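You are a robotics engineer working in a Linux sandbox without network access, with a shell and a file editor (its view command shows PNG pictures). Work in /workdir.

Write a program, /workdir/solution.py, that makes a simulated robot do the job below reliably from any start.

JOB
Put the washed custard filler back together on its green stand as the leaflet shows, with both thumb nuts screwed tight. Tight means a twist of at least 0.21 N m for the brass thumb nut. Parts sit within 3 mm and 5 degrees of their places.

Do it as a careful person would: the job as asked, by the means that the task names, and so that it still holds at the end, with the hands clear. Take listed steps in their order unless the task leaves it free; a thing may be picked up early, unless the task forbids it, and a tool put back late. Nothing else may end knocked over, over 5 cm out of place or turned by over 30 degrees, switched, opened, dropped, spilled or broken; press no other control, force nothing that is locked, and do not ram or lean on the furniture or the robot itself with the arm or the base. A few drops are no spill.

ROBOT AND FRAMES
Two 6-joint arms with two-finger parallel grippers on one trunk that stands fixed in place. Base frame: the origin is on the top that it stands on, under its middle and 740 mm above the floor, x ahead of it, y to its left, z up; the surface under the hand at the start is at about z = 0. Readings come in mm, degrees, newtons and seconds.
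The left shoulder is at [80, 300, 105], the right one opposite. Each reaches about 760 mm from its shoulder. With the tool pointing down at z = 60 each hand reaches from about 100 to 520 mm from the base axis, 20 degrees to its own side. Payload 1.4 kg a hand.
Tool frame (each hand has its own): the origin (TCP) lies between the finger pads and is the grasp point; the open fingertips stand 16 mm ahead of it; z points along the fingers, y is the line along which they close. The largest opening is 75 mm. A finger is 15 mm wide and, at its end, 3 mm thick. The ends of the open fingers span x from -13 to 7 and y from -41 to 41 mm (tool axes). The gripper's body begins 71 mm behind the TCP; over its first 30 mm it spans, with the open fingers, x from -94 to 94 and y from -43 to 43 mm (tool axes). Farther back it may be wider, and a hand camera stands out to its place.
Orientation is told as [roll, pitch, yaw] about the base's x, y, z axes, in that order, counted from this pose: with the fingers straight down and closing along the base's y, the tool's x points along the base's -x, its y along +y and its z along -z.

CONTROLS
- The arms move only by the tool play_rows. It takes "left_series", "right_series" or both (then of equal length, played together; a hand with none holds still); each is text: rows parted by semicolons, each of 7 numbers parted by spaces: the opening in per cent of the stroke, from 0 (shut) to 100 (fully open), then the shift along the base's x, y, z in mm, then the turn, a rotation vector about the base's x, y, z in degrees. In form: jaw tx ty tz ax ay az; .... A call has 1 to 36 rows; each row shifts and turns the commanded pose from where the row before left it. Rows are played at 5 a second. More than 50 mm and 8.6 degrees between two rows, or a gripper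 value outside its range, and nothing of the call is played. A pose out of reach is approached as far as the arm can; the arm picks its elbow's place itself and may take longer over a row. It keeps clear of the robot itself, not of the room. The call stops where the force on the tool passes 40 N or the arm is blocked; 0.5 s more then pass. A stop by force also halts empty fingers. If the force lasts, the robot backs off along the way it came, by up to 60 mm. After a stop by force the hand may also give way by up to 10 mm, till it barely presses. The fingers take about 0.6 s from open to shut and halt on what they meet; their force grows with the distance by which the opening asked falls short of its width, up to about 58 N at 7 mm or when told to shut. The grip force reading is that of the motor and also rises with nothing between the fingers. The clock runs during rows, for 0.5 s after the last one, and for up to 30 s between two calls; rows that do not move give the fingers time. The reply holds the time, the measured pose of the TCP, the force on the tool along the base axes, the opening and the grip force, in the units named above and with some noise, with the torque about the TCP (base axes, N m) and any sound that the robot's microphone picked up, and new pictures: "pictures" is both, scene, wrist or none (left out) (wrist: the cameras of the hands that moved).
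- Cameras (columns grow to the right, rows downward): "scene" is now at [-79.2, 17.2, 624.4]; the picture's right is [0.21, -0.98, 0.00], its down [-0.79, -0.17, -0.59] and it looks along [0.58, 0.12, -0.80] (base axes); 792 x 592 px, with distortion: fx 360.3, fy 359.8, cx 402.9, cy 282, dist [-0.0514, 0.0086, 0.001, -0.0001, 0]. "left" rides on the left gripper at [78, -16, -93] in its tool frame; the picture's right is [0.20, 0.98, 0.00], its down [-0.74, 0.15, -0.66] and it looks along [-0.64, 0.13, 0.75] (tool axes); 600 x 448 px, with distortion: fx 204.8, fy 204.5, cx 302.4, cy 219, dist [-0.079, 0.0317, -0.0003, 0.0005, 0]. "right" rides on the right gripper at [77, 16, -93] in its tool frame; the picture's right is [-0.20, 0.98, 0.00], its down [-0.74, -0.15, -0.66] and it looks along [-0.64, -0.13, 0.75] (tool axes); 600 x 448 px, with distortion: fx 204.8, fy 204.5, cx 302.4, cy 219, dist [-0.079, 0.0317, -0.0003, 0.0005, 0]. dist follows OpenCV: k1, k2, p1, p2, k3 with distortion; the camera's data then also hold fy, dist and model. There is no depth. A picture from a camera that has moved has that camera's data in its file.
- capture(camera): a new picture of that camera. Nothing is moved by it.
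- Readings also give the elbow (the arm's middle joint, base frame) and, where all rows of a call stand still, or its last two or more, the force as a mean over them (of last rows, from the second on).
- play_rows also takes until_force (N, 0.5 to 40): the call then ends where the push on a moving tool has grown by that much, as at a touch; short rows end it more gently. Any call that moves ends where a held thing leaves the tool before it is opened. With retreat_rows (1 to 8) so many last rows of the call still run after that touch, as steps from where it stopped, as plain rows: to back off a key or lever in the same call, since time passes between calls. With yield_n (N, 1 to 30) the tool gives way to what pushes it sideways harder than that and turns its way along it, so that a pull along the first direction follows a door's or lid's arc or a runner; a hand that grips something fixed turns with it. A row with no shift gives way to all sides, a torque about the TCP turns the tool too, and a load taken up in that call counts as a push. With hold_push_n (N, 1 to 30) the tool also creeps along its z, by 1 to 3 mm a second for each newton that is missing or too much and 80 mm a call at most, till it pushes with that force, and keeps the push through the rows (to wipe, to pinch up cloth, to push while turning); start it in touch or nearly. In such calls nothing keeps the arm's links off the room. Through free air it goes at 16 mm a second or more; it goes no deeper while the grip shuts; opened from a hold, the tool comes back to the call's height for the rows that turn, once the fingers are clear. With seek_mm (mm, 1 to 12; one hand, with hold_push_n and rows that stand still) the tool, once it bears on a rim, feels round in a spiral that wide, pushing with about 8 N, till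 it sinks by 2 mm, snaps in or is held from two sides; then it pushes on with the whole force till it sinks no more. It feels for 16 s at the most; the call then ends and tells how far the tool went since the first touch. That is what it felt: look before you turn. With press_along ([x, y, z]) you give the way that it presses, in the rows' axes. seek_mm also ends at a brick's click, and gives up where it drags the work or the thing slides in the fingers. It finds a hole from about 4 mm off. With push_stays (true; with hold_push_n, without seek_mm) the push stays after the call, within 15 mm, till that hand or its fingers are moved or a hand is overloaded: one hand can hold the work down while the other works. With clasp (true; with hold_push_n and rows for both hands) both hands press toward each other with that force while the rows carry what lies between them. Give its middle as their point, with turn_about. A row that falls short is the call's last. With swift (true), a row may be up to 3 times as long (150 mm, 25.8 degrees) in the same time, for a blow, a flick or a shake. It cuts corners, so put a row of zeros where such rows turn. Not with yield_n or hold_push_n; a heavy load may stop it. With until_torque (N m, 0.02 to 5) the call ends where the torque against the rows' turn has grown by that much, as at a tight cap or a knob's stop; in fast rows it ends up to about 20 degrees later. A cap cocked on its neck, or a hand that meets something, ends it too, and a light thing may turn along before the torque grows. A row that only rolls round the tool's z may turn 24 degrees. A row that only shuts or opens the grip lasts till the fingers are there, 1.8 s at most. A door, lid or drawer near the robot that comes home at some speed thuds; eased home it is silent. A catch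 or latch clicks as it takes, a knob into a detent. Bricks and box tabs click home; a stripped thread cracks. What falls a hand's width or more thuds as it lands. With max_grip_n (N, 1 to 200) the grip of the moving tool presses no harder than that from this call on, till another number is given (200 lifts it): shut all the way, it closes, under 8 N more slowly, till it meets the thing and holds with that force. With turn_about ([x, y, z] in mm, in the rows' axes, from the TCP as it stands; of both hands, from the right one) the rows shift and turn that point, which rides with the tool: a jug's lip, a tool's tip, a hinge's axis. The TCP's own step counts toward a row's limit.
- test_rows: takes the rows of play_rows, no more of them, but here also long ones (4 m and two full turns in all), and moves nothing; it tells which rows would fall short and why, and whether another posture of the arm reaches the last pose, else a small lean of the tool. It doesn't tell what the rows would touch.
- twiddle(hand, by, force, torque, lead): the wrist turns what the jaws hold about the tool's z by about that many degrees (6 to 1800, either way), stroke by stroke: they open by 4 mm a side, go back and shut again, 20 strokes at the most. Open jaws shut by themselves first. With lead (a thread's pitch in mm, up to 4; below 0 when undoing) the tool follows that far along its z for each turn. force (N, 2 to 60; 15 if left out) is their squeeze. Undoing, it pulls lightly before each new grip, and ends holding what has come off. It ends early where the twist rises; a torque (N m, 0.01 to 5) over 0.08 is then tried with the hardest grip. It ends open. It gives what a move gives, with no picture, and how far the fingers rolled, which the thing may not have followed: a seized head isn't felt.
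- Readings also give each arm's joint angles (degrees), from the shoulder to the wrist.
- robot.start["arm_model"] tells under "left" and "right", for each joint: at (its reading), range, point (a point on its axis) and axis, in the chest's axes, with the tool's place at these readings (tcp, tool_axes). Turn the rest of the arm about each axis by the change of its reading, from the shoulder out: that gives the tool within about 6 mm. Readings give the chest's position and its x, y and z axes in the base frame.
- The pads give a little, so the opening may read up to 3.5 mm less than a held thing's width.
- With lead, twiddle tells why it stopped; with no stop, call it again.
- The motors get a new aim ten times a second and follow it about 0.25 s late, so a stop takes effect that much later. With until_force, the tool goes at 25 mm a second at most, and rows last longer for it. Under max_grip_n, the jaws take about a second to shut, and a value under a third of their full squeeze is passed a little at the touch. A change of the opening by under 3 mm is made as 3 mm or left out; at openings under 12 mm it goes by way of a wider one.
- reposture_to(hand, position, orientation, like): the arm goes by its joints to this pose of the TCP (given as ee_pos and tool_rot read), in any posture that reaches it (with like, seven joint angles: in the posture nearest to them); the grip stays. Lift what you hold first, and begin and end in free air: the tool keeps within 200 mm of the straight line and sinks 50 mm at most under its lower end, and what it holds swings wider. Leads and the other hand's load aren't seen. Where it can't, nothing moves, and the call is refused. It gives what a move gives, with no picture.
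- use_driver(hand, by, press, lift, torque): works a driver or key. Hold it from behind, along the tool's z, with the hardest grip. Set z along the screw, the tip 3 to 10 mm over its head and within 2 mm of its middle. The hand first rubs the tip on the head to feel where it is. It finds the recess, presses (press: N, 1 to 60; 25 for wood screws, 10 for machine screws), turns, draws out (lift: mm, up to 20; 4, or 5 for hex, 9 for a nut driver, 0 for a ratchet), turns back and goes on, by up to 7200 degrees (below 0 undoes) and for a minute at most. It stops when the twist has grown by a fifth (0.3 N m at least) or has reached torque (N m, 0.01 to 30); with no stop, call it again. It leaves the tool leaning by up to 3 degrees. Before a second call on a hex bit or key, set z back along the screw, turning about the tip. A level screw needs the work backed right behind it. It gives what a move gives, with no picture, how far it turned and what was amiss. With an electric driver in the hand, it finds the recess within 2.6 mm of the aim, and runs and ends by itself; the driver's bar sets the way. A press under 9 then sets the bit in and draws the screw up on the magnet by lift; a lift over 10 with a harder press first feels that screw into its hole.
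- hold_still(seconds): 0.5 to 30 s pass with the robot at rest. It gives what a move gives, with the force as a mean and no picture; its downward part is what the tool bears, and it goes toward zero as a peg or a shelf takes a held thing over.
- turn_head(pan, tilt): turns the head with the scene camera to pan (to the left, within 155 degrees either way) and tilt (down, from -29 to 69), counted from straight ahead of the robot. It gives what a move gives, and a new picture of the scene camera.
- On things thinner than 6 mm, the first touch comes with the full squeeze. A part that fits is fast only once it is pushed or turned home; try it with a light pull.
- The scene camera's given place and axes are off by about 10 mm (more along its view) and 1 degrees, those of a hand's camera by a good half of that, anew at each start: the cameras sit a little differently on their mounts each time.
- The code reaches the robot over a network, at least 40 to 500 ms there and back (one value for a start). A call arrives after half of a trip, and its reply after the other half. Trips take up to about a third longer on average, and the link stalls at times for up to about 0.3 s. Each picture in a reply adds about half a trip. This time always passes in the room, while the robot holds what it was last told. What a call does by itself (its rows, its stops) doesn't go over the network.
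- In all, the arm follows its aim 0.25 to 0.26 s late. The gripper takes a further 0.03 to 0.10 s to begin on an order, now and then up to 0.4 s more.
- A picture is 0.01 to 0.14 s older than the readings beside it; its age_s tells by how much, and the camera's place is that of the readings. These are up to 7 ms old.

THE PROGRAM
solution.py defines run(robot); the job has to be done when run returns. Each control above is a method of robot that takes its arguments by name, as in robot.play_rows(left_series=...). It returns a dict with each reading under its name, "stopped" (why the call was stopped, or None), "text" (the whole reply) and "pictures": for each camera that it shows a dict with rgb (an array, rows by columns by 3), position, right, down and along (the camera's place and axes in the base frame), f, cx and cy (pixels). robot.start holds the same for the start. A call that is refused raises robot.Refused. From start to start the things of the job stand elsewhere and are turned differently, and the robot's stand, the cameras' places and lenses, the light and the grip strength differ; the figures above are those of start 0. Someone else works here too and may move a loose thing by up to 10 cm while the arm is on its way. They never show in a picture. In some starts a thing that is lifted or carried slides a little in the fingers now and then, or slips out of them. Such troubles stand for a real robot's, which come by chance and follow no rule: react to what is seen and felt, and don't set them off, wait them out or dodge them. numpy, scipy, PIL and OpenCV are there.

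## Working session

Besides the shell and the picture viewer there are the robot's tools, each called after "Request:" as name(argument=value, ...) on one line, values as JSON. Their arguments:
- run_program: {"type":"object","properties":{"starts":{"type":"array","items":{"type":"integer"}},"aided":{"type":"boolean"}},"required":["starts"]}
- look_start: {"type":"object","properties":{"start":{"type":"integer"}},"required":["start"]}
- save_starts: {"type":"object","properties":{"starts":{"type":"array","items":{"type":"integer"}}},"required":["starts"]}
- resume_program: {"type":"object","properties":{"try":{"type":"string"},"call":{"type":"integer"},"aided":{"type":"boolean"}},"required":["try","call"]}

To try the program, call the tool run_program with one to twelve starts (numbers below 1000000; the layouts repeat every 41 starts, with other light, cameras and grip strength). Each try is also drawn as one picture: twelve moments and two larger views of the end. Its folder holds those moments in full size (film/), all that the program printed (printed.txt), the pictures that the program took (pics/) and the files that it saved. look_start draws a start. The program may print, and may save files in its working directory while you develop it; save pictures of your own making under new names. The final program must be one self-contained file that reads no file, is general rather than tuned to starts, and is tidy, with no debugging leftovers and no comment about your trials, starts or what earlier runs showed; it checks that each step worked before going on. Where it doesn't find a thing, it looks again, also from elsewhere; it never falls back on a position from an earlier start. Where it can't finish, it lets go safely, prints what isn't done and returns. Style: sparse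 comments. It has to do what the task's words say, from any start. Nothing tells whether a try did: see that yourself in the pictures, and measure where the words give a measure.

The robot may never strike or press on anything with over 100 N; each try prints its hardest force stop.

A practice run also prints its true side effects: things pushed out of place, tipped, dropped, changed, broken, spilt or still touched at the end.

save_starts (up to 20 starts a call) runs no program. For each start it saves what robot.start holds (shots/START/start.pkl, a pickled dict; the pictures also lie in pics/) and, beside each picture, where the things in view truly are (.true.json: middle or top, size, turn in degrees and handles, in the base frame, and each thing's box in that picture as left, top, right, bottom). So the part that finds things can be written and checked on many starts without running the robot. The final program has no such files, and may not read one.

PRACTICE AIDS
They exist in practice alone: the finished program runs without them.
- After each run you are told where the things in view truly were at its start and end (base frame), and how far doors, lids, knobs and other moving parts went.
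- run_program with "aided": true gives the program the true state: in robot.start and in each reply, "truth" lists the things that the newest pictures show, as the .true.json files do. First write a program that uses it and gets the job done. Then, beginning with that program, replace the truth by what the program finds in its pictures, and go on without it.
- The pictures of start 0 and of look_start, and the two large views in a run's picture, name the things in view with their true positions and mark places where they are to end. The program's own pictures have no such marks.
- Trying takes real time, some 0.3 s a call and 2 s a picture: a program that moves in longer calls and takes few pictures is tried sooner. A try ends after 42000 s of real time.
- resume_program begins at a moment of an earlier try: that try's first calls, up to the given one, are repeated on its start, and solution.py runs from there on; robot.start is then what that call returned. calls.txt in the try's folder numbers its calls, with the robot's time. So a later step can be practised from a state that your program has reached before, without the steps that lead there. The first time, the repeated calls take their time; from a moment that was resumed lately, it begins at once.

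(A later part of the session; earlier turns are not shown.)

```bash
cd /workdir && cat src/p1_geo.py src/p2_shapes.py
```

```text
"""Puts the custard filler together on its stand.

Parts are found by fitting their outlines to the pictures. The stand doubles as the gauge by
which the errors of arms and cameras are learned. Units are mm and degrees throughout.
"""
from functools import lru_cache
from itertools import product

import cv2
import numpy as np
from scipy.spatial import ConvexHull
from scipy.spatial.transform import Rotation

RNG = np.random.default_rng(0)
UP = np.array([0., 0., 1.])


# ---------------------------------------------------------------- poses

def pose(p=(0, 0, 0), R=np.eye(3)):
    M = np.eye(4)
    M[:3, :3], M[:3, 3] = R, p
    return M


def inverse(M):
    return pose(-M[:3, :3].T @ M[:3, 3], M[:3, :3].T)


def apply(M, X):
    return np.asarray(X, float) @ M[:3, :3].T + M[:3, 3]


def about(axis, angle):
    c, s = np.cos(np.radians(angle)), np.sin(np.radians(angle))
    i, j = (axis + 1) % 3, (axis + 2) % 3
    R = np.eye(3)
    R[i, i], R[i, j], R[j, i], R[j, j] = c, -s, s, c
    return R


def turn(vector):
    return Rotation.from_rotvec(vector, degrees=True).as_matrix()


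def nudge(M, d):
    """M shifted by d[:3] and turned by d[3:] about its own origin, in the outer axes."""
    return pose(M[:3, 3] + d[:3], turn(d[3:]) @ M[:3, :3])


def offset(A, B):
    """The d for which nudge(B, d) is A."""
    spin = Rotation.from_matrix(A[:3, :3] @ B[:3, :3].T).as_rotvec(degrees=True)
    return np.r_[A[:3, 3] - B[:3, 3], spin]


def shifted(M, d):
    return pose(M[:3, 3] + d, M[:3, :3])


def heading(v):
    return np.degrees(np.arctan2(v[1], v[0]))


def lean(M):
    return np.degrees(np.arccos(np.clip(M[2, 2], -1, 1)))


def length(v):
    return np.linalg.norm(v, axis=-1)


def spread(*sigmas):
    return np.diag(np.square(np.array(sigmas, float)))


# ---------------------------------------------------------------- kinematics

SIDES = {'left': 1, 'right': -1}
FLIP = np.diag([-1., 1., -1.])
TCP = np.array([-44, 0, -166.3])
FOREARM = np.array([245., 0., 60.])
Q_MIN = np.array([-143., -80., 24., -80., 8., -112.])
Q_MAX = np.array([168., 112., 168., 84., 172., 112.])


def links(side, q):
    """Poses of upper arm, forearm, wrist and tool."""
    R = about(2, -side * q[0])
    upper = pose([60, 300 * side, 105] + 20 * R[:, 0], R @ about(1, q[1]))
    fore = pose(apply(upper, 264 * UP), R @ about(1, q[1] + q[2] - 90))
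    wrist = pose(apply(fore, FOREARM), R @ about(1, q[1] + q[2] + q[3] - 180))
    R = wrist[:3, :3] @ about(0, side * (q[4] - 90)) @ about(2, side * q[5])
    return upper, fore, wrist, pose(apply(wrist, -74 * UP) + R @ TCP, R @ FLIP)


def forward(side, q):
    return links(side, q)[3]


def joints(side, M):
    """Joint angles for tool poses (..., 4, 4); NaN beyond the arm's length."""
    R = M[..., :3, :3] @ FLIP
    w = M[..., :3, 3] - R @ TCP - [60, 300 * side, 105]
    swing = np.arctan2(w[..., 1], w[..., 0])
    c, s = np.cos(swing)[..., None], np.sin(swing)[..., None]
    outward, across = c * R[..., 0, :] + s * R[..., 1, :], c * R[..., 1, :] - s * R[..., 0, :]
    pitch = np.arctan2(outward[..., 2], R[..., 2, 2])
    x = np.hypot(w[..., 0], w[..., 1]) - 20 + 74 * np.sin(pitch)
    z = w[..., 2] + 74 * np.cos(pitch)
    fore = length(FOREARM)
    k = (x * x + z * z - 264 ** 2 - fore ** 2) / (2 * 264 * fore)
    bend = np.arccos(np.where(abs(k) < 1, k, np.nan))
    shoulder = np.arctan2(x, z) - np.arctan2(fore * np.sin(bend), 264 + fore * np.cos(bend))
    elbow = bend + np.arctan2(FOREARM[2], FOREARM[0])
    return np.degrees(np.stack([
        -side * swing, shoulder, elbow, pitch + np.pi - shoulder - elbow,
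        np.pi / 2 - side * np.arcsin(np.clip(across[..., 2], -1, 1)),
        side * np.arctan2(across[..., 0], across[..., 1])], -1))


def leeway(q):
    return np.nan_to_num(np.minimum(q - Q_MIN, Q_MAX - q).min(-1), nan=-90)


# ---------------------------------------------------------------- shapes

def ring(r, z, y=0):
    a = np.linspace(0, 2 * np.pi, int(np.clip(2 * r, 10, 32)), endpoint=False)
    return np.c_[r * np.cos(a), y + r * np.sin(a), z + 0 * a, -np.sin(a), np.cos(a), 0 * a]


def line(a, b, step=7):
    a, d = np.array(a, float), np.subtract(b, a)
    n = int(np.clip(length(d) / step, 1, 40))
    return np.c_[a + np.outer((np.arange(n) + .5) / n, d), np.tile(d / length(d), (n, 1))]


def border(half_x, half_y, z, corner=3):
    x, y = half_x - corner, half_y - corner
    return [line([s * half_x, -y, z], [s * half_x, y, z]) for s in (-1, 1)] + \
           [line([-x, s * half_y, z], [x, s * half_y, z], 4) for s in (-1, 1)]


def box(xs, ys, zs):
    return np.array(list(product(xs, ys, zs)), float)


def turned(profile, y=0):
    return [(*a, *b, y) for a, b in zip(profile, profile[1:]) if b[1] > a[1]]


def skin(corners, step):
    """Points spread over the convex hull of the corners."""
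    points = []
    for a, b, c in corners[ConvexHull(corners).simplices]:
        n = int(length(np.array([a - b, b - c, c - a])).max() / step * 2) + 1
        i, j = np.triu_indices(n + 1)
        points.append(a + np.outer(i, b - a) / n + np.outer(n - j, c - a) / n)
    points = np.vstack(points)
    first = np.unique(np.round(points / step), axis=0, return_index=True)[1]
    return np.vstack([corners, points[first]])


class Shape:
    """Upright cones (r0, z0, r1, z1, y) and convex hulls, with the edges that a camera sees."""

    def __init__(self, cones=(), hulls=(), edges=(), colour=None, painted=None, clear=False, step=8):
        self.cones = np.array(cones, float).reshape(-1, 5)
        self.planes = [np.unique(ConvexHull(h).equations.round(6), axis=0) for h in hulls]
        self.edges = np.vstack([np.zeros((0, 6)), *edges])
        self.colour, self.painted, self.clear = colour, painted or self, clear
        rims = [np.vstack([ring(r0, z0, y), ring(r1, z1, y)])[:, :3] for r0, z0, r1, z1, y in cones]
        self.pieces, self.step = [*rims, *hulls], step
        self.corners = np.vstack(self.pieces)
        self.low, self.high = self.corners.min(0), self.corners.max(0)
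        self.centre, self.radius = (self.low + self.high) / 2, length(self.high - self.low) / 2
        self.probes = RNG.uniform(self.low - 9, self.high + 9, (260, 3))

    @lru_cache(maxsize=None)
    def surface(self):
        return np.vstack([skin(piece, self.step) for piece in self.pieces])

    def gap(self, X):
        gaps = [(X @ p[:, :3].T + p[:, 3]).max(1) for p in self.planes]
        for r0, z0, r1, z1, y in self.cones:
            out = np.hypot(X[:, 0], X[:, 1] - y) - np.interp(X[:, 2], (z0, z1), (r0, r1))
            over = np.maximum(z0 - X[:, 2], X[:, 2] - z1)
            gaps.append(np.where((out > 0) & (over > 0), np.hypot(out, over), np.maximum(out, over)))
        return np.min(gaps, 0)

    def hides(self, X, eye, margin=-.15):
        D = eye - X + 1e-7
        hit = np.zeros(len(X), bool)
        for p in self.planes:
            rate = D @ p[:, :3].T
            t = (margin - X @ p[:, :3].T - p[:, 3]) / rate
            hit |= np.where(rate < 0, t, 0).max(1).clip(0) < np.where(rate > 0, t, 1).min(1).clip(None, 1)
        if len(self.cones):
            r0, z0, r1, z1, y = self.cones.T[:, :, None]
            ends = (z0 - margin - X[:, 2]) / D[:, 2], (z1 + margin - X[:, 2]) / D[:, 2]
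            near, far = np.minimum(*ends).clip(0), np.maximum(*ends).clip(None, 1)
            slope, x, y = (r1 - r0) / (z1 - z0), X[:, 0], X[:, 1] - y
            r, dr = r0 + margin + slope * (X[:, 2] - z0), slope * D[:, 2]
            a, b = D[:, 0] ** 2 + D[:, 1] ** 2 - dr ** 2, x * D[:, 0] + y * D[:, 1] - r * dr
            t = np.array([near, far, np.clip(-b / a.clip(1e-9), near, far)])
            hit |= ((near < far) & (((a * t + 2 * b) * t).min(0) + x * x + y * y < r * r)).any(0)
        return hit

    def outline(self, eye):
        """Points and directions of the edges and silhouettes that can be seen from eye."""
        curves = [self.edges]
        for r0, z0, r1, z1, y in self.cones:
            e = eye - [0, y, 0]
            c = (r0 + (r1 - r0) * (e[2] - z0) / (z1 - z0)) / np.hypot(*e[:2])
            if abs(c) < .9 and z1 - z0 > 3:
                for a in np.arctan2(e[1], e[0]) + np.arccos(c) * np.array([-1, 1]):
                    d = np.array([np.cos(a), np.sin(a), 0])
                    curves.append(line(d * r0 + [0, y, z0], d * r1 + [0, y, z1], 3))
        curves = np.vstack(curves)
        return curves if self.clear else curves[~self.hides(curves[:, :3], eye)]


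def lathe(profile, rings=(), **more):
    return Shape(turned(profile), edges=[ring(*p) for p in rings], **more)


def strip(half_x, half_y, height, holes, colour, corner=3):
    edges = [edge for z in (0, height) for edge in border(half_x, half_y, z, corner) + [ring(r, z, y) for r, y in holes]]
    return Shape(hulls=[box((-half_x, half_x), (-half_y, half_y), (0, height))], edges=edges, colour=colour)


STATIONS, STUDS = (-76, 0, 76), (-122, 122)
SHELF, STUD_TOP = 80, 168
FOOT = box((-55, 55), (-140, 140), (0, 8))
STAND = Shape(
    [c for y in STUDS for c in turned([(9, 8), (9, 66), (4, 66), (4, 167), (3, STUD_TOP)], y)],
    [FOOT, box((-27, 27), (-136, 136), (66, SHELF))],
    border(55, 140, 0, 14) + border(55, 140, 8, 14) + border(27, 136, 66) + border(27, 136, SHELF)
    + [ring(11.5, SHELF, y) for y in STATIONS] + [ring(3, STUD_TOP, y) for y in STUDS],
    'green', Shape(hulls=[FOOT]))
STUD_HOLES = [(4.4, y) for y in STUDS]
PISTON_HEAD = [(14, 0), (16, 4), (16, 13), (6, 13), (6, 33.4), (21, 33.4), (21, 42.5)]
SHAPES = {
    'gasket': strip(26, 136, 4, [(11.9, y) for y in STATIONS] + STUD_HOLES, 'blue'),
    'plate': strip(26, 136, 6, [(16.5, y) for y in STATIONS] + STUD_HOLES, 'steel'),
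    'bar': strip(14, 100, 18, [(4.8, y) for y in STATIONS], 'walnut', 8),
    'nozzle': lathe([(6, 0), (11.5, 16), (11.5, 36), (16, 36), (16, 48), (14.3, 51)],
                    [(6, 0), (16, 36), (14.3, 51), (14.3, 51), (5.9, 51), (5.9, 51), (5.9, 51)], colour='white'),
    'valve': lathe([(2, 0), (3.6, 3.3), (3.6, 21.7), (8.8, 21.7), (8.8, 32.6), (7, 34.8)],
                   [(2, 0), (8.8, 21.7), (8.8, 32.6), (7, 34.8)], colour='red'),
    'barrel': lathe([(21.5, 0), (21.5, 62)], [(21.5, 0), (21.5, 62), (17.8, 62)], colour='amber'),
    'nut': lathe([(8.8, 0), (8.8, 5), (14, 5), (14, 17)], [(8.8, 0), (14, 5), (14, 17), (4.2, 17), (4.2, 17)],
                 colour='brass'),
    'piston': lathe(PISTON_HEAD + [(8, 42.5), (8, 69.5), (4.2, 69.5), (4.2, 84), (2.2, 87)],
                    [(14, 0), (16, 13), (21, 33.4), (21, 42.5), (8, 42.5), (8, 69.5)],
                    colour='black', painted=lathe(PISTON_HEAD)),
    'rack': strip(55.5, 100, 46, [], 'beech'),
}

# Each row: which finger (0 is the body), then both ends of an edge of the right gripper.
GRIPPER_EDGES = np.array([
    (-1, 8.3, -1.0, 9.7, 8.2, -4.3, -8.7), (-1, 7.7, -5.2, -12.4, 6.7, -23.5, -53.1),
    (-1, -7.7, 0.8, 10.5, -51.1, -2.1, -36.6), (-1, 3.7, -0.1, 15.1, -4.7, -0.1, 14.9),
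    (1, 1.5, 0, 14.4, -12.6, 0.1, 4.6), (1, -17.4, 0.2, -1.7, -50.1, 2.5, -36.6),
    (1, 8.3, 2.5, 9.4, 7.9, 6.6, -12.6), (1, 6.9, 8.1, -15.5, 3.6, 27.3, -54.3),
    (1, 6.3, 25.2, -55.8, 6.4, 25.2, -62.3), (-1, 6.6, -22.5, -57, 7.3, -21.7, -70.4),
    (0, -10.2, 4.1, -66.7, -12.2, 27.8, -66.2), (0, -7.2, -41.4, -82.9, -7.2, -41.5, -86.9),
    (0, -8.1, 36, -81.4, -9.8, 36.4, -84.9)])
# Sections of a finger: z, its x range, its thickness.
FINGER = [(15.5, (-6, 6), 2.5), (9, (-10, 8.3), 3), (-11, (-26, 8.3), 7), (-55, (-68, 8), 27), (-72, (-90, 8), 27)]
PAD = np.array([0., 0., 9.])
MOUNTS = {1: pose([76.5, -16.4, -94.4], turn([-34.36, -27.94, 74.7])),
          -1: pose([77.9, 15.8, -94.0], turn([-29.5, -36.23, 96.82]))}


@lru_cache(maxsize=None)
def fingers(opening):
    sections = [[box(xs, (s * opening / 2, s * (opening / 2 + thick)), [z]) for z, xs, thick in FINGER]
                for s in (-1, 1)]
    return Shape(hulls=[np.vstack(part) for f in sections for part in (f[:3], f[2:])], step=7)


@lru_cache(maxsize=None)
def palm(side):
    barrel = np.vstack([ring(30, -90)[::3, :3], ring(30, -190)[::3, :3]]) - [44, 0, 0]
    return Shape(hulls=[box((-94, 8), (-43, 43), (-90, -66)), barrel], step=10)


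@lru_cache(maxsize=None)
def camera(side):
    body = apply(MOUNTS[side], box((-15, 15), (-15, 15), (-28, 2)))
    return Shape(hulls=[body, np.vstack([body[0::2] / 2 + body.mean(0) / 2, box([-16], (-8, 8), (-150, -100))])])


def gripper_edges(side, opening):
    shift = np.outer(GRIPPER_EDGES[:, 0], [0, opening / 2, 0])
    ends = [(GRIPPER_EDGES[:, k:k + 3] + shift) * [1, -side, 1] for k in (1, 4)]
    return Shape(hulls=[np.vstack(ends)], edges=[line(a, b, 2.5) for a, b in zip(*ends)], clear=True)


LINKS = [Shape(hulls=[box((-34, 34), (-36, 36), (-30, 230)), box((-42, 42), (-48, 48), (190, 305))], step=22),
         Shape(hulls=[box((-35, 75), (-45, 45), (-35, 98)), box((60, 275), (-32, 32), (28, 92))], step=22),
         Shape(hulls=[box((-36, 36), (-36, 36), (-105, 30))], step=16)]
PEDESTAL = Shape([(44, 0, 44, 130, 0)], [box((-38, 38), (-102, 102), (0, 12))])
MAST = Shape([(46, 0, 46, 25, 0)], [np.vstack([box((-25, 25), (-25, 25), [0]), box((-130, -60), (-30, 30), [560])])])
RAILS = [box((-125, 100), (y - 10, y + 10), (0, 16)) for y in (-38, 38)]
SHAPES['rails'] = Shape(hulls=RAILS, colour='beech', edges=[
    line([-125, y, 16], [100, y, 16]) for y in (-48, -28, 28, 48)] + [
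    line([x, y - 9, 16], [x, y + 9, 16], 3) for x in (-125, 100) for y in (-38, 38)])
SHAPES['leaflet'] = Shape(
    hulls=[np.vstack([box((0, 190), (-212, 212), [0]), box((152, 162), (-212, 212), [264])])], clear=True,
    edges=[line([x, -208, z], [x, 208, z]) for x, z in ((0, 0), (152, 264))]
    + [line([0, y, 0], [152, y, 264]) for y in (-212, 212)])
WALL = Shape(hulls=[box((-500, 500), (0, 60), (0, 700))])
DOT = Shape(hulls=[box((-1, 1), (-1, 1), (-1, 1))])
```

```bash
cd /workdir && cat src/p3_vision.py
```

```text
# ---------------------------------------------------------------- vision

# log red/green, log blue/green and log brightness against the table: middle, then half width.
COLOURS = {
    'green': ((-.47, -.15, -1.15), (.26, .17, .8)), 'blue': ((-.6, .58, -.7), (.35, .33, .8)),
    'red': ((1.15, -.25, -1.5), (.6, .35, 1.)), 'walnut': ((.43, -.42, -1.1), (.15, .2, .6)),
    'beech': ((.26, -.39, -.55), (.11, .15, .55)), 'brass': ((.38, -.85, -1.15), (.28, .4, .85)),
    'amber': ((.2, -.48, -.45), (.15, .38, .55)), 'steel': ((.05, -.11, -.55), (.07, .075, .45)),
    'black': ((0, 0, -2.3), (.25, .25, 1.05)),
}


def blur(image, sigma):
    return cv2.GaussianBlur(image, (0, 0), sigma)


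def sample(image, u):
    u = u.astype(np.float32)
    return cv2.remap(image, u[..., 0], u[..., 1], cv2.INTER_LINEAR, borderMode=cv2.BORDER_REPLICATE)


class View:
    """A picture, the camera's pose, and the bodies (shape, pose) that may hide things in it."""

    def __init__(self, picture, M, bodies=()):
        self.pose, self.bodies = M, list(bodies)
        self.focal = np.array([picture['f'], picture['fy']])
        self.middle = np.array([picture['cx'], picture['cy']])
        self.lens = np.array(picture['dist'], float)
        self.image = blur(np.asarray(picture['rgb'])[..., :3].astype(np.float32), .6)
        self.maps = {}

    def project(self, X):
        c = apply(inverse(self.pose), X)
        p = c[..., :2] / c[..., 2:].clip(1e-3)
        x, y = p[..., 0], p[..., 1]
        r = np.minimum(x * x + y * y, 5)
        k1, k2, p1, p2, k3 = self.lens
        g = 1 + r * (k1 + r * (k2 + r * k3))
        bent = x * g + 2 * p1 * x * y + p2 * (r + 2 * x * x), y * g + p1 * (r + 2 * y * y) + 2 * p2 * x * y
        return np.stack(bent, -1) * self.focal + self.middle

    def frames(self, X, border=5):
        u = self.project(X)
        return ((u > border) & (u < np.array(self.image.shape[1::-1]) - 1 - border)).all(-1)

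    def shows(self, X):
        ok = self.frames(X)
        for shape, M in self.bodies:
            if ok.any():
                local = inverse(M)
                ok[ok] = ~shape.hides(apply(local, X[ok]), apply(local, self.pose[:3, 3]), .6)
        return ok

    def normals(self, X, D):
        u = self.project(X)
        t = self.project(X + .05 * D) - u
        return u, t[:, ::-1] * [1, -1] / (length(t)[:, None] + 1e-9)

    def cached(self, key, make):
        if key not in self.maps:
            self.maps[key] = make()
        return self.maps[key]

    def tones(self):
        L = np.log(self.image + 6)
        some = L[::4, ::4].reshape(-1, 3)
        bright = some[(np.ptp(some, axis=1) < .25) & (some[:, 1] >= np.percentile(some[:, 1], 60))]
        L -= np.median(bright if len(bright) > 50 else some, 0)
        return np.dstack([L[..., 0] - L[..., 1], L[..., 2] - L[..., 1], L[..., 1]])

    def likeness(self, colour):
        tones = self.cached('tones', self.tones)
        if colour == 'white':
            small = np.uint8(self.image[::3, ::3, 1].clip(0, 255))
            around = cv2.resize(cv2.medianBlur(small, 25), tones.shape[1::-1])
            brighter = np.log((self.image[..., 1] + 6) / (around + 6.))
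            return np.float32((brighter / .12).clip(0, 1) * (length(tones[..., :2]) < .1))
        middle, width = np.float32(COLOURS[colour])
        return 1 / (1 + np.square((tones - middle) / width).sum(2) ** 3)

    def tint(self, colour, sigma):
        return self.cached((colour, sigma), lambda: blur(self.cached(colour, lambda: self.likeness(colour)), sigma))

    def directions(self):
        """Edge direction as a doubled angle, of length near 1 on a clear edge."""
        L = np.log(self.image + 25)
        gx, gy = cv2.Sobel(L, -1, 1, 0) / 8, cv2.Sobel(L, -1, 0, 1) / 8
        xx, yy, xy = (gx * gx).sum(2), (gy * gy).sum(2), (gx * gy).sum(2)
        return np.dstack([xx - yy, 2 * xy]) / (xx + yy + .02 ** 2)[..., None]

    def grain(self, sigma):
        return self.cached(sigma, lambda: blur(self.cached('directions', self.directions), sigma))

    def nearest_edges(self, u, n, reach):
        """Signed distance along n to the edge nearest each pixel u, and a weight for it."""
        t = np.arange(-reach - 1, reach + 1.01, .5)
        across = u[:, None] + t[:, None] * n[:, None]
        along = (n[:, ::-1] * [1, -1])[:, None]
        profile = sum(sample(self.image, across + k * along) for k in (-1, 0, 1)) / 3
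        slope = length(profile[:, 2:] - profile[:, :-2])
        a, b, c = slope[:, :-2], slope[:, 1:-1], slope[:, 2:]
        at = t[2:-2] + .25 * (a - c) / np.minimum(a - 2 * b + c, -1e-6)
        weight = ((b >= a) & (b > c)) * b * b / (b * b + 60)
        best = np.arange(len(u)), (weight * np.exp(-(t[2:-2] / reach) ** 2)).argmax(1)
        return np.where(weight[best] > 0, at[best], 0), weight[best]


def visible_edges(view, shape, M):
    curves = shape.outline(apply(inverse(M), view.pose[:3, 3]))
    X, D = apply(M, curves[:, :3]), curves[:, 3:] @ M[:3, :3].T
    seen = view.shows(X)
    return X[seen], D[seen], seen.mean() if len(seen) else 0.


def colour_probes(view, shape, M):
    """Points that should show the shape's colour, and points around them that should not."""
    eye, P = apply(inverse(M), view.pose[:3, 3]), shape.painted.probes
    inside = shape.painted.hides(2 * P - eye, eye)
    usable = view.shows(apply(M, P))
    if shape.painted is not shape:
        usable &= ~shape.hides(P + 25 * (eye - P) / length(eye - P)[:, None], eye)
    return apply(M, P[usable & inside]), apply(M, P[usable & ~inside])


def rate(view, shape, M, nudges=np.zeros((1, 6)), sigma=.5):
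    """For each nudge of M: how well the edges match, how well the colour does, and the share in sight."""
    turns = turn(nudges[:, 3:]).transpose(0, 2, 1)

    def pixels(X):
        return view.project((X - M[:3, 3]) @ turns + M[:3, 3] + nudges[:, None, :3])

    X, D, share = visible_edges(view, shape, M)
    edge, colour = np.zeros((2, len(nudges)))
    if len(X) < 6:
        return edge, colour, 0.
    skip = len(X) // 160 + 1 if len(nudges) > 1 else 1
    X, n = X[::skip], view.normals(X[::skip], D[::skip])[1]
    doubled = np.c_[n[:, 0] ** 2 - n[:, 1] ** 2, 2 * n[:, 0] * n[:, 1]]
    edge = (sample(view.grain(sigma), pixels(X)) * doubled).sum(2).mean(1)
    if shape.colour:
        for points, sign in zip(colour_probes(view, shape, M), (1, -.6)):
            if len(points):
                colour += sign * sample(view.tint(shape.colour, sigma), pixels(points)).mean(1)
    return edge, colour, share


def search(views, shape, M, cov, count=400, rounds=4):
    """The best matching pose near M, by narrowing rounds of random tries."""
    start, loose = M, np.linalg.inv(cov)
    scale = max(view.focal[0] / length(view.pose[:3, 3] - M[:3, 3]) for view in views)
    for _ in range(rounds):
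        blurred = scale * (np.sqrt(np.trace(cov[:3, :3])) + np.radians(np.sqrt(cov[5, 5])) * shape.radius / 2) / 5
        sigma = min((.5, 1, 2, 4), key=lambda s: abs(np.log(s / blurred)))
        nudges = RNG.multivariate_normal(np.zeros(6), cov, count)
        nudges[0] = 0
        away = nudges + offset(M, start)
        score, total = -.002 * (away @ loose * away).sum(1), 0.
        rated = [rate(view, shape, M, nudges, sigma) for view in views]
        total = sum(share for _, _, share in rated) + 1e-6
        score += sum((edge + .6 * colour) * share for edge, colour, share in rated) / total
        best = nudges[np.argsort(-score)[:max(6, count // 40)]]
        M, cov = nudge(M, (best[0] + best.mean(0)) / 2), np.cov(best.T) + cov / 12
    return M


def fit(views, shape, M, prior, cov, reaches=(4, 3, 2, 2)):
    """Refines M on the edges, given a prior pose; also returns what the pictures alone tell of it."""
    loose, known = np.linalg.inv(cov), np.zeros((6, 6))
    for reach in reaches:
        rows = [np.zeros((0, 8))]
        for view in views:
            X, D, _ = visible_edges(view, shape, M)
            if len(X):
                u, n = view.normals(X, D)
                slope = np.stack([((view.project(X + .01 * e) - u) * n).sum(1) for e in np.eye(3)], 1) / .01
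                rows.append(np.c_[slope, np.radians(np.cross(X - M[:3, 3], slope)),
                                  np.transpose(view.nearest_edges(u, n, reach))])
        rows = np.vstack(rows)
        J, miss, weight = rows[:, :6], rows[:, 6], rows[:, 7]
        d = np.zeros(6)
        for width in reach * np.array([1, .5, .3, .25, .25]):
            w = weight / (1 + ((miss - J @ d) / width) ** 2) / .8 ** 2
            known = J.T @ (J * w[:, None])
            d = np.linalg.solve(known + loose, J.T @ (w * miss) + loose @ offset(prior, M))
        M = nudge(M, d)
    return M, known


def quality(views, shape, M):
    """Edge match, colour match, and the greatest share in sight."""
    rated = np.array([[*np.ravel(r[:2]), r[2]] for r in (rate(view, shape, M) for view in views)])
    weight = rated[:, 2] ** 2 + 1e-9
    return (*(weight @ rated[:, :2] / weight.sum()), rated[:, 2].max())


def locate(views, shape, M, cov, **effort):
    return fit(views, shape, search(views, shape, M, cov, **effort), M, cov)[0]


def patches(view, colour, height, size, count):
    """Places (x, y, yaw) where an oblong of this colour and size may lie at this height."""
    cell = 2 if colour == 'white' else 4
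    x, y = np.mgrid[-60:760:cell, -700:860:cell].astype(float)
    grid = np.dstack([x, y, 0 * x + height])
    long = size[1] > 60
    yaws, heat = np.arange(0, 180, 6) if long else np.zeros(1), []
    if colour == 'white':
        tones = sample(view.cached('tones', view.tones), view.project(grid))
        bright, bore = (cv2.morphologyEx(tones[..., 2], kind, cv2.getStructuringElement(cv2.MORPH_ELLIPSE, (n, n)))
                        for kind, n in ((cv2.MORPH_TOPHAT, 23), (cv2.MORPH_BLACKHAT, 9)))
        pale = blur(np.float32((length(tones[..., :2]) < .12) & (tones[..., 2] > -1)), 4) ** 3
        heat = [(blur(bright.clip(0, .4), 4) + blur(bore.clip(0, .5), 1.5)) * pale * view.frames(grid)]
    else:
        top = np.float32(sample(view.tint(colour, 1), view.project(grid)) * view.frames(grid))
        n = int(np.hypot(*size) / 2 / cell) + 4
        square = np.dstack([*np.mgrid[-n:n + 1, -n:n + 1] * cell, np.zeros((2 * n + 1,) * 2)])
        for yaw in yaws:
            out = (abs(square @ about(2, yaw))[..., :2] - np.divide(size, 2)).max(2)
            core, rim = out <= 0, (out > 3) & (out < 15)
            heat.append(cv2.filter2D(top, -1, np.float32(core / core.sum() - .8 * rim / rim.sum())))
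    best, heat = np.argmax(heat, 0), np.float32(np.max(heat, 0))
    peaks = (heat >= cv2.dilate(heat, np.ones((9, 9)))) & (heat > .1)
    if not long:
        peaks[peaks] = view.shows(grid[peaks])
    order = np.argsort(-heat[peaks])[:count]
    return np.c_[x[peaks], y[peaks], yaws[best[peaks]]][order]
```

```bash
cd /workdir && cat src/p4_rig.py
```

```text
# ---------------------------------------------------------------- calibration

class Calibration:
    """Kalman filter over each arm's joint offsets, their drift, backlash, camera mount and base, over the
    scene camera's mount, and over the stand's pose."""

    SCENE, STAND = slice(60, 66), slice(66, 72)
    DRIFT = np.array([.04, .12, .12, .12, .06, .06])

    def __init__(self):
        arm = [1.2, 1.2, 1.2, 3, 3, 3, *self.DRIFT, .06, .03, .03, .03, .04, .04,
               5, 3.5, 5.5, .5, .5, .5, 8, 8, 5, .8, .8, .1]
        self.P = spread(*arm, *arm, 10, 10, 15, 1.2, 1.2, 1.2, 40, 40, .1, .03, .03, 8)
        self.x = np.zeros(72)
        for side in SIDES.values():
            self.x[self.block(side, 2)] = .2, .06, .06, .06, .1, .1
        self.origin = pose()

    @staticmethod
    def block(side, k):
        start = 15 * (1 - side) + 6 * k
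        return slice(start, start + 6)

    def error(self, side, pull, x=None):
        fixed, drift, backlash = ((self.x if x is None else x)[self.block(side, k)] for k in range(3))
        return fixed + drift - backlash * pull

    def mount(self, side, x=None):
        return nudge(MOUNTS[side], (self.x if x is None else x)[self.block(side, 3)])

    def base(self, side, x=None):
        foot = pose([60, 300 * side, 0])
        return nudge(foot, (self.x if x is None else x)[self.block(side, 4)]) @ inverse(foot)

    def stand(self, x=None):
        return nudge(self.origin, (self.x if x is None else x)[self.STAND])

    def moved(self, side, degrees):
        keep, block = np.exp(-degrees / 60), self.block(side, 1)
        self.x[block] *= keep
        self.P[block] *= keep
        self.P[:, block] *= keep
        self.P[block, block] += spread(*self.DRIFT) * (1 - keep ** 2)

    def loosen(self, shift, spin):
        self.P[self.STAND, self.STAND] += spread(shift, shift, 0, 0, 0, spin)

    def linearise(self, model, x):
        M = model(x)
        return M, np.transpose([offset(model(x + .01 * e), M) / .01 for e in np.eye(len(x))])

    def measure(self, view, shape, eye, thing, least=.45):
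        """Fits the shape, whose pose is thing(x), in a view from eye(x), and learns from it."""
        view.pose = eye(self.x)

        def model(x):
            return view.pose @ inverse(eye(x)) @ thing(x)

        expected, H = self.linearise(model, self.x)
        floor = spread(.1, .1, .1, .04, .04, .04)
        cov = H @ self.P @ H.T + floor
        wide = np.trace(cov[:3, :3]) > 3 ** 2
        for effort in (1, 3) if wide else (0, 1):
            M = search([view], shape, expected, cov * (1.5 if wide else 9), 900 * effort, 6) if effort else expected
            M, known = fit([view], shape, M, expected, 9 * cov, (4, 3, 2, 2) if effort else (3, 2, 2))
            edge, _, share = quality([view], shape, M)
            miss = offset(M, expected)
            if edge > least and share > .12 and miss @ np.linalg.solve(9 * cov, miss) < 12:
                break
        else:
            return False
        noise = np.linalg.inv(known + np.linalg.inv(9 * cov)) + floor
        x = self.x
        for _ in range(3 if wide else 1):
            predicted, H = self.linearise(model, x) if x is not self.x else (expected, H)
            gain = self.P @ H.T @ np.linalg.inv(H @ self.P @ H.T + noise)
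            x = self.x + gain @ (offset(M, predicted) + H @ (x - self.x))
        self.x, self.P = x, self.P - gain @ H @ self.P
        self.P = (self.P + self.P.T) / 2
        view.pose = eye(self.x)
        return True


# ---------------------------------------------------------------- arms

WEIGHTS = {'plate': 4., 'gasket': .6, 'bar': .6}


class Trouble(Exception):
    pass


class Arm:
    """Moves in joint space and feeds forward the sag and friction that it learns per joint."""

    SLACK = np.array([.35, 1.05, 1.25, .9, .65, .85])
    STIFFNESS = np.array([1.4, 1.4, 1.4, .17, .17, .087])

    def __init__(self, robot, name, calibration):
        self.robot, self.name, self.side, self.calibration = robot, name, SIDES[name], calibration
        self.lag = np.c_[np.zeros(6), self.SLACK]
        self.lag_cov = np.array([spread(.6, .2 * slack) for slack in self.SLACK])
        self.jaw, self.held, self.grip, self.taken = 75., None, None, None
        self.read(robot.start)
        self.aim = self.q.copy()

    def read(self, reply):
        self.reply = reply
        R = Rotation.from_euler('xyz', reply[self.name + '_tool_rot'], degrees=True).as_matrix()
        self.q = joints(self.side, pose(reply[self.name + '_ee_pos'], R @ FLIP))
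        self.opening = reply[self.name + '_opening']
        self.force = np.array(reply[self.name + '_ft_force'])
        self.moment = np.array(reply[self.name + '_moment'])

    def pull(self):
        return (self.aim - self.q) / self.SLACK

    def angles(self):
        return self.q + self.calibration.error(self.side, self.pull())

    def tool(self):
        return self.reach(self.angles())

    def reach(self, q):
        return self.calibration.base(self.side) @ forward(self.side, q)

    def solve(self, M):
        return joints(self.side, inverse(self.calibration.base(self.side)) @ M)

    def hand(self, M, opening):
        return [(fingers(round(opening)), M), (palm(self.side), M), (camera(self.side), M)]

    def bodies(self, q=None, opening=None):
        *frames, M = self.calibration.base(self.side) @ links(self.side, self.angles() if q is None else q)
        return self.hand(M, self.opening if opening is None else opening) + list(zip(LINKS, frames))

    def play(self, aims=(), still=0, jaws=None, picture=False, **options):
        """Sends joint aims as rows; tells whether they all ran."""
        rows, before, start = [], self.aim, self.q
        aims = [*aims, *[aims[-1] if len(aims) else self.aim] * still]
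        for aim, jaw in zip(aims, [self.jaw] * len(aims) if jaws is None else jaws):
            d = offset(forward(self.side, aim), forward(self.side, before))
            n = int(max(length(d[:3]) / 44, length(d[3:]) / 7.8)) + 1
            between = [forward(self.side, q) for q in np.linspace(before, aim, n + 1)]
            rows += [np.r_[jaw / .75, offset(b, a)] for a, b in zip(between, between[1:])]
            before, self.jaw = aim, jaw
        self.aim, ran = before, True
        while rows and ran:
            text = ';'.join(' '.join(f'{v:.4f}' for v in row) for row in rows[:36])
            rows = rows[36:]
            self.read(self.robot.play_rows(**{self.name + '_series': text}, **options,
                                           pictures='wrist' if picture and not rows else 'none'))
            ran = not self.reply['stopped'] and not any('out of reach' in key for key in self.reply)
        if not ran:
            self.aim = self.q.copy()
        self.calibration.moved(self.side, abs(self.q - start).max())
        self.lag_cov[:, 0, 0] += min(abs(self.q - start).max() / 60, .5) ** 2 * np.array([.1, 1, 1, .6, .3, .1])
        return ran

    def aims(self, path, push=0., twist=0.):
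        """Aims that make the joints follow a path of true angles, and the way each goes last."""
        path = np.asarray(path)
        steps = np.diff(np.vstack([self.angles(), path]), axis=0)
        ways = np.sign(steps) * (abs(steps) > .012)
        for k in range(1, len(ways)):
            ways[k] = np.where(ways[k], ways[k], ways[k - 1])
        loads = np.broadcast_arrays(push, twist, path[:, 0])[:2]
        lead = self.lag[:, 0] + self.lag[:, 1] * ways + [self.bend(*row) for row in zip(path, *loads)]
        return path - self.calibration.error(self.side, lead / self.SLACK) + lead, ways[-1]

    def bend(self, q, push=0., twist=0.):
        """How far the aims must lead to carry the load, push down (N) and twist about the vertical (N m)."""
        point, lift = pose(PAD), -push
        if self.held:
            point, lift = self.grip @ pose(self.held.shape.centre), lift + WEIGHTS.get(self.held.kind, 0)
        if not (lift or twist):
            return np.zeros(6)
        M = forward(self.side, q) @ point
        J = np.array([offset(forward(self.side, q + .01 * e) @ point, M) for e in np.eye(6)]) / .01
        return (np.degrees(J[:, 2]) * lift / 1000 + J[:, 5] * twist) / self.STIFFNESS

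    def follow(self, path, still=1, **options):
        """Follows a path through free air and learns from where the joints come to rest."""
        aims, ways = self.aims(path)
        sag = self.bend(path[-1])
        travel = abs(np.diff(np.vstack([self.angles(), path]), axis=0)).sum(0)
        if not self.play(aims, still, **options):
            return False
        for j in np.flatnonzero((travel > .5) & (ways != 0)):
            h, P = np.array([1, ways[j]]), self.lag_cov[j]
            gain = P @ h / (h @ P @ h + .13 ** 2)
            self.lag[j] += gain * (self.aim[j] - self.q[j] - sag[j] - h @ self.lag[j])
            self.lag_cov[j] = P - np.outer(gain, h @ P) + spread(.04, .02)
        self.lag[:, 1] = self.lag[:, 1].clip(.4 * self.SLACK, 2 * self.SLACK)
        return True

    def straight(self, A, B, step):
        d = offset(B, A)
        n = int(max(length(d[:3]), 3 * length(d[3:])) / step) + 1
        path = self.solve(np.array([nudge(A, d * k) for k in np.linspace(0, 1, n + 1)[1:]]))
        if leeway(path).min() < -3:
            raise Trouble('a straight move is out of reach')
        return path

    def swing(self, stops):
        """A path through joint-space stops that starts and ends gently."""
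        stops = np.array(stops)
        cost = [max(*abs(b - a) / 6, length(offset(forward(self.side, b), forward(self.side, a))[:3]) / 32, 1e-3)
                for a, b in zip(stops, stops[1:])]
        along = np.r_[0, np.cumsum(cost)]
        t = np.linspace(0, 1, int(1.3 * along[-1]) + 4)[1:]
        t = (.35 * t + .65 * t * t * (3 - 2 * t)) * along[-1]
        return np.transpose([np.interp(t, along, column) for column in stops.T])

    def run_up(self, M):
        """Joint angles from which every joint comes onto M the way that it goes on downwards."""
        goal = self.solve(M)
        down = self.solve(shifted(M, -5 * UP)) - goal
        return goal - np.where(abs(down) > .05, np.sign(down), 1) * np.maximum(abs(down), .7), goal

    def settle(self, M, tolerance, point=(0, 0, 8), tries=4, picture=False):
        """Brings the tool to M, coming from above, till the given points of it are near enough."""
        point = np.atleast_2d(point)
        for _ in range(tries):
            start, goal = self.run_up(M)
            if not leeway(goal) > -3:
                raise Trouble('a place is out of reach')
            back = np.linspace(self.angles(), start, int(abs(start - self.angles()).max() / 1.5) + 3)[1:]
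            self.follow([*back, *np.linspace(start, goal, 6)], picture=picture)
            miss = apply(self.tool(), point) - apply(M, point)
            if length(miss[:, :2]).max() < tolerance and abs(miss[:, 2]).max() < 1 + tolerance:
                return True
        return False

    def set_jaw(self, opening, force=200, picture=False):
        self.jaw = opening
        self.play(still=3, max_grip_n=force, picture=picture)

    def picture(self):
        if self.name not in self.reply.get('pictures', {}):
            self.play(still=1, picture=True)
        return self.reply['pictures'][self.name]

    def eye(self):
        """The camera's present pose as a function of the calibration."""
        q, pull, known = self.q, self.pull(), self.calibration
        side = self.side
        return lambda x: known.base(side, x) @ forward(side, q + known.error(side, pull, x)) @ known.mount(side, x)

    def relax(self):
        """Takes back the part of the aim that presses on something."""
        rest = self.q + self.lag[:, 0] + self.bend(self.q)
        rest += np.clip(self.aim - rest, -.5 * self.lag[:, 1], .5 * self.lag[:, 1])
        self.play(np.linspace(self.aim, rest, int(abs(rest - self.aim).max() / 2) + 2)[1:])

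    def shift(self, M, step=1.5, still=1, **options):
        """Moves straight to M where something may be touched on the way."""
        return self.play(self.aims(self.straight(self.tool(), M, step))[0], still, **options)
```

```bash
cd /workdir && cat src/p5_world.py
```

```text
# ---------------------------------------------------------------- what is where

# Kind: how many, height of its foot, height and size of its coloured patch, least edge and colour match.
KINDS = {
    'gasket': (1, 16, 20, (52, 272), .6, .5), 'plate': (1, 16, 22, (52, 272), .52, .4),
    'rack': (1, 0, 40, (111, 200), .5, .5), 'bar': (1, 3, 15, (28, 200), .5, .35),
    'valve': (3, 24, 55, (18, 18), .33, .3), 'piston': (3, 0, 25, (44, 44), .48, .45),
    'barrel': (3, 0, 31, (48, 48), .5, .5), 'nut': (2, 0, 12, (28, 28), .7, .4),
    'nozzle': (3, 0, 51, (32, 32), .52, .35),
}
STRIPS = ('gasket', 'plate', 'bar')


class Part:
    def __init__(self, kind, M, match=0.):
        self.kind, self.shape, self.pose, self.match = kind, SHAPES[kind], M, match
        self.seat = self.arm = None
        self.seen_from = np.inf

    def middle(self):
        return apply(self.pose, self.shape.centre)


class Obstacles:
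    def __init__(self, bodies):
        self.shapes = [shape for shape, _ in bodies]
        self.local = np.array([inverse(M) for _, M in bodies])
        self.low, self.high = (np.array([getattr(s, end) for s in self.shapes]) for end in ('low', 'high'))

    def gap(self, bodies, enough=30., floor=True):
        """The least distance of the bodies from these obstacles and from the table."""
        least = enough
        for shape, M in bodies:
            if floor:
                least = min(least, apply(M, shape.corners)[:, 2].min())
            c = (self.local @ M @ np.r_[shape.centre, 1])[:, :3]
            for k in np.flatnonzero(length(c - c.clip(self.low, self.high)) - shape.radius < max(least, 0)):
                X = apply(self.local[k] @ M, shape.surface())
                X = X[((X > self.low[k] - max(least, 0)) & (X < self.high[k] + max(least, 0))).all(1)]
                if len(X):
                    least = min(least, self.shapes[k].gap(X).min())
        return least


class World:
    def __init__(self, robot):
        self.robot, self.calibration = robot, Calibration()
        self.arms = [Arm(robot, name, self.calibration) for name in SIDES]
        self.parts, self.fixtures = [], {}
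        self.has_stand, self.bound = False, 470.

    def bodies(self, skip=(), stand=True):
        """Everything known but the arms' moving links."""
        M = self.calibration.stand()
        for part in self.parts:
            if part.seat is not None:
                part.pose = M @ part.seat
            elif part.arm:
                part.pose = part.arm.tool() @ part.arm.grip
        return [*((PEDESTAL, self.calibration.base(side) @ pose([60, 300 * side, 0])) for side in SIDES.values()), *self.fixtures.values(),
                *[(STAND, M)] * (stand and self.has_stand), *((p.shape, p.pose) for p in self.parts if p not in skip)]

    def obstacles(self, arm, skip=()):
        other = self.arms[arm is self.arms[0]]
        return Obstacles([*self.bodies([arm.held, *skip]), *other.bodies(), (MAST, pose()), (WALL, pose([300, self.bound, 0]))])

    def keep_bound(self):
        """The arms stay within a hand's width of where things are known to stand."""
        self.bound = max([self.bound] + [part.middle()[1] + part.shape.radius / 2 + 52 for part in self.parts])

    def scene_view(self, picture):
        given = pose(picture['position'], Rotation.from_matrix(
            np.transpose([picture[axis] for axis in ('right', 'down', 'along')])).as_matrix())
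        view = View(picture, given)
        view.eye = lambda x: given @ nudge(pose(), x[Calibration.SCENE])
        view.own, view.blurred = [body for arm in self.arms for body in arm.bodies()], True
        return view

    def wrist_view(self, arm):
        view = View(arm.picture(), pose())
        view.eye, view.blurred = arm.eye(), False
        view.pose = view.eye(self.calibration.x)
        view.mounted = [shape for shape, _ in arm.hand(pose(), arm.opening)[:2]]
        view.side, view.own = arm.side, self.arms[arm is self.arms[0]].bodies()
        return view

    def prepare(self, view, skip=(), stand=True):
        view.pose = view.eye(self.calibration.x)
        view.bodies = view.own + self.bodies(skip, stand)
        if not view.blurred:
            tool = view.pose @ inverse(self.calibration.mount(view.side))
            view.bodies += [(shape, tool) for shape in view.mounted]
        return view

    def gauge_gripper(self, arm):
        known = self.calibration
        return known.measure(View(arm.picture(), pose()), gripper_edges(arm.side, arm.opening),
                             lambda x: known.mount(arm.side, x), lambda x: pose())

    def gauge(self, view):
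        known = self.calibration
        return known.measure(self.prepare(view, stand=False), STAND, view.eye, known.stand, .4)

    def find_stand(self, view):
        self.prepare(view, stand=False)
        for x, y, yaw in patches(view, 'green', 8, (70, 280), 3):
            M = locate([view], STAND, pose([x, y, 0], about(2, yaw)), spread(15, 20, 6, .5, .5, 4), count=800)
            if min(quality([view], STAND, M)[:2]) > .45:
                known = self.calibration
                known.origin, known.x[known.STAND] = pose([*M[:2, 3], 0], about(2, heading(M[:3, 0]))), 0
                known.loosen(30, 6)
                self.has_stand = True
                return self.gauge(view)
        return False

    def find_leaflet(self, view):
        shape, found = SHAPES['leaflet'], []
        self.fixtures.pop('leaflet', None)
        self.prepare(view)
        for x, y in product(range(450, 700, 50), range(-300, 400, 60)):
            M = search([view], shape, pose([x, y, 0]), spread(20, 25, 1, .3, .3, 2), 150, 3)
            edge, _, share = quality([view], shape, M)
            found.append((edge * min(share, .7), len(found), M))
        score, _, M = max(found)
        if score > .25:
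            self.fixtures['leaflet'] = shape, locate([view], shape, M, spread(5, 5, 1, .3, .3, 1))
        return score > .25

    def find_rails(self, views):
        plate = next(part for part in self.parts if part.kind == 'plate')
        for view in views:
            self.prepare(view)
        starts = [pose([*plate.pose[:2, 3], 0], plate.pose[:3, :3] @ about(2, yaw)) for yaw in (0, 180)]
        found = [locate(views, SHAPES['rails'], M, spread(15, 15, .5, .2, .2, 2)) for M in starts]
        M = max(found, key=lambda M: sum(quality(views, SHAPES['rails'], M)[:2]))
        if quality(views, SHAPES['rails'], M)[0] > .4:
            self.fixtures['rails'] = SHAPES['rails'], M

    def count(self, kind):
        return sum(part.kind == kind for part in self.parts)

    def missing(self):
        return [kind for kind, (count, *_) in KINDS.items() if self.count(kind) < count]

    def match(self, views, kind, M):
        """How well a part of this kind at M fits the pictures; below 1 it is not there."""
        edge, colour, share = quality(views, SHAPES[kind], M)
        return min(edge / KINDS[kind][4], (edge / KINDS[kind][4] + colour / KINDS[kind][5]) / 2,
                   1.3 * colour / KINDS[kind][5]) * min(1, share / .45)

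    def discover(self, view, kind):
        count, foot, height, size = KINDS[kind][:4]
        shape, found = SHAPES[kind], []
        self.prepare(view)
        long = size[1] > 60
        for x, y, yaw in patches(view, shape.colour, height, size, 4 if long else 24):
            if MAST.gap(np.array([[x, y, 0]]))[0] < 15:
                continue
            cov = spread(12, 20, 6, 3 if kind == 'bar' else .5, .5, 4) if long else spread(10, 10, .7, .4, .4, .1)
            M = locate([view], shape, pose([x, y, foot], about(2, yaw)), cov, count=400 if long else 120, rounds=3 + long)
            found.append(Part(kind, M, self.match([view], kind, M)))
        for part in sorted(found, key=lambda p: -p.match):
            known = [(p.shape, p.pose) for p in self.parts if (p.kind, kind) != ('rack', 'valve')]
            known += self.bodies(self.parts)
            known = Obstacles(known)
            alone = known.gap([(shape, part.pose)], 0, False) > -10 and known.gap([(DOT, pose(part.middle()))], 1, False) > 0
            if part.match > 1 and self.count(kind) < count and alone:
                self.parts.append(part)
                self.keep_bound()

    def refine(self, view, part, sigma):
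        """Looks for a loose part near where it was seen; tells whether it is there."""
        self.prepare(view, [p for p in self.parts if p is part or (p.kind, part.kind) == ('valve', 'rack')])
        if part.kind in STRIPS or lean(part.pose) > 20:
            cov = spread(sigma, sigma, 3, 2, 2, max(sigma / 2, 2))
        else:
            cov = spread(sigma, sigma, 1.5, .4, .4, 2 if part.kind == 'rack' else .1)
        M = locate([view], part.shape, part.pose, cov, count=int(40 * sigma) + 100)
        match = self.match([view], part.kind, M)
        if match > .9:
            part.pose, part.match = M, match
        return match > .9

    def review(self, view, reach=330):
        """Improves the loose parts that a hand's picture shows well."""
        for part in self.parts:
            distance = length(part.middle() - view.pose[:3, 3])
            if part.seat is None and part.arm is None and distance < min(reach, part.seen_from + 30):
                if visible_edges(self.prepare(view, [part]), part.shape, part.pose)[2] > .6:
                    if self.refine(view, part, 6):
                        part.seen_from = distance

    def weigh(self, view, arm):
        """Measures how the held part sits in the fingers; tells whether it was seen there."""
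        part, tool = arm.held, view.pose @ inverse(self.calibration.mount(arm.side))
        self.prepare(view, [part])
        expected = tool @ arm.taken
        lever = np.eye(6)
        lever[:3, 3:] = np.radians(np.cross(np.eye(3), expected[:3, 3] - apply(tool, PAD)).T)
        lever = lever @ np.kron(np.eye(2), tool[:3, :3])
        snug, slid = (lever @ spread(*s) @ lever.T for s in ((1.2, .4, 1, 1, 2.5, 1), (5, .6, 5, 1.5, 10, 1.5)))
        M = fit([view], part.shape, tool @ arm.grip, expected, snug, (3, 2, 2))[0]
        N = locate([view], part.shape, tool @ arm.grip, slid, count=600, rounds=5)
        near, far = (quality([view], part.shape, option)[0] for option in (M, N))
        if far > near + .06:
            M, near = N, far
            arm.taken = inverse(tool) @ N
        if near > .3:
            arm.grip = inverse(tool) @ M
        return near > .3

    def seated(self, view, part, seat, proud):
        """Where the part is in the stand's frame, if it is seen on its seat or up to so far above it."""
        self.prepare(view, [part])
        found = []
        for height in np.arange(0, proud + 1, 5.):
            M = self.calibration.stand() @ shifted(seat, height * UP)
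            M = locate([view], part.shape, M, spread(.8, .8, 3, 1, 1, .3), count=150, rounds=3)
            found.append((quality([view], part.shape, M)[0], height, M))
        edge, _, M = max(found)
        return inverse(self.calibration.stand()) @ M if edge > .33 else None
```

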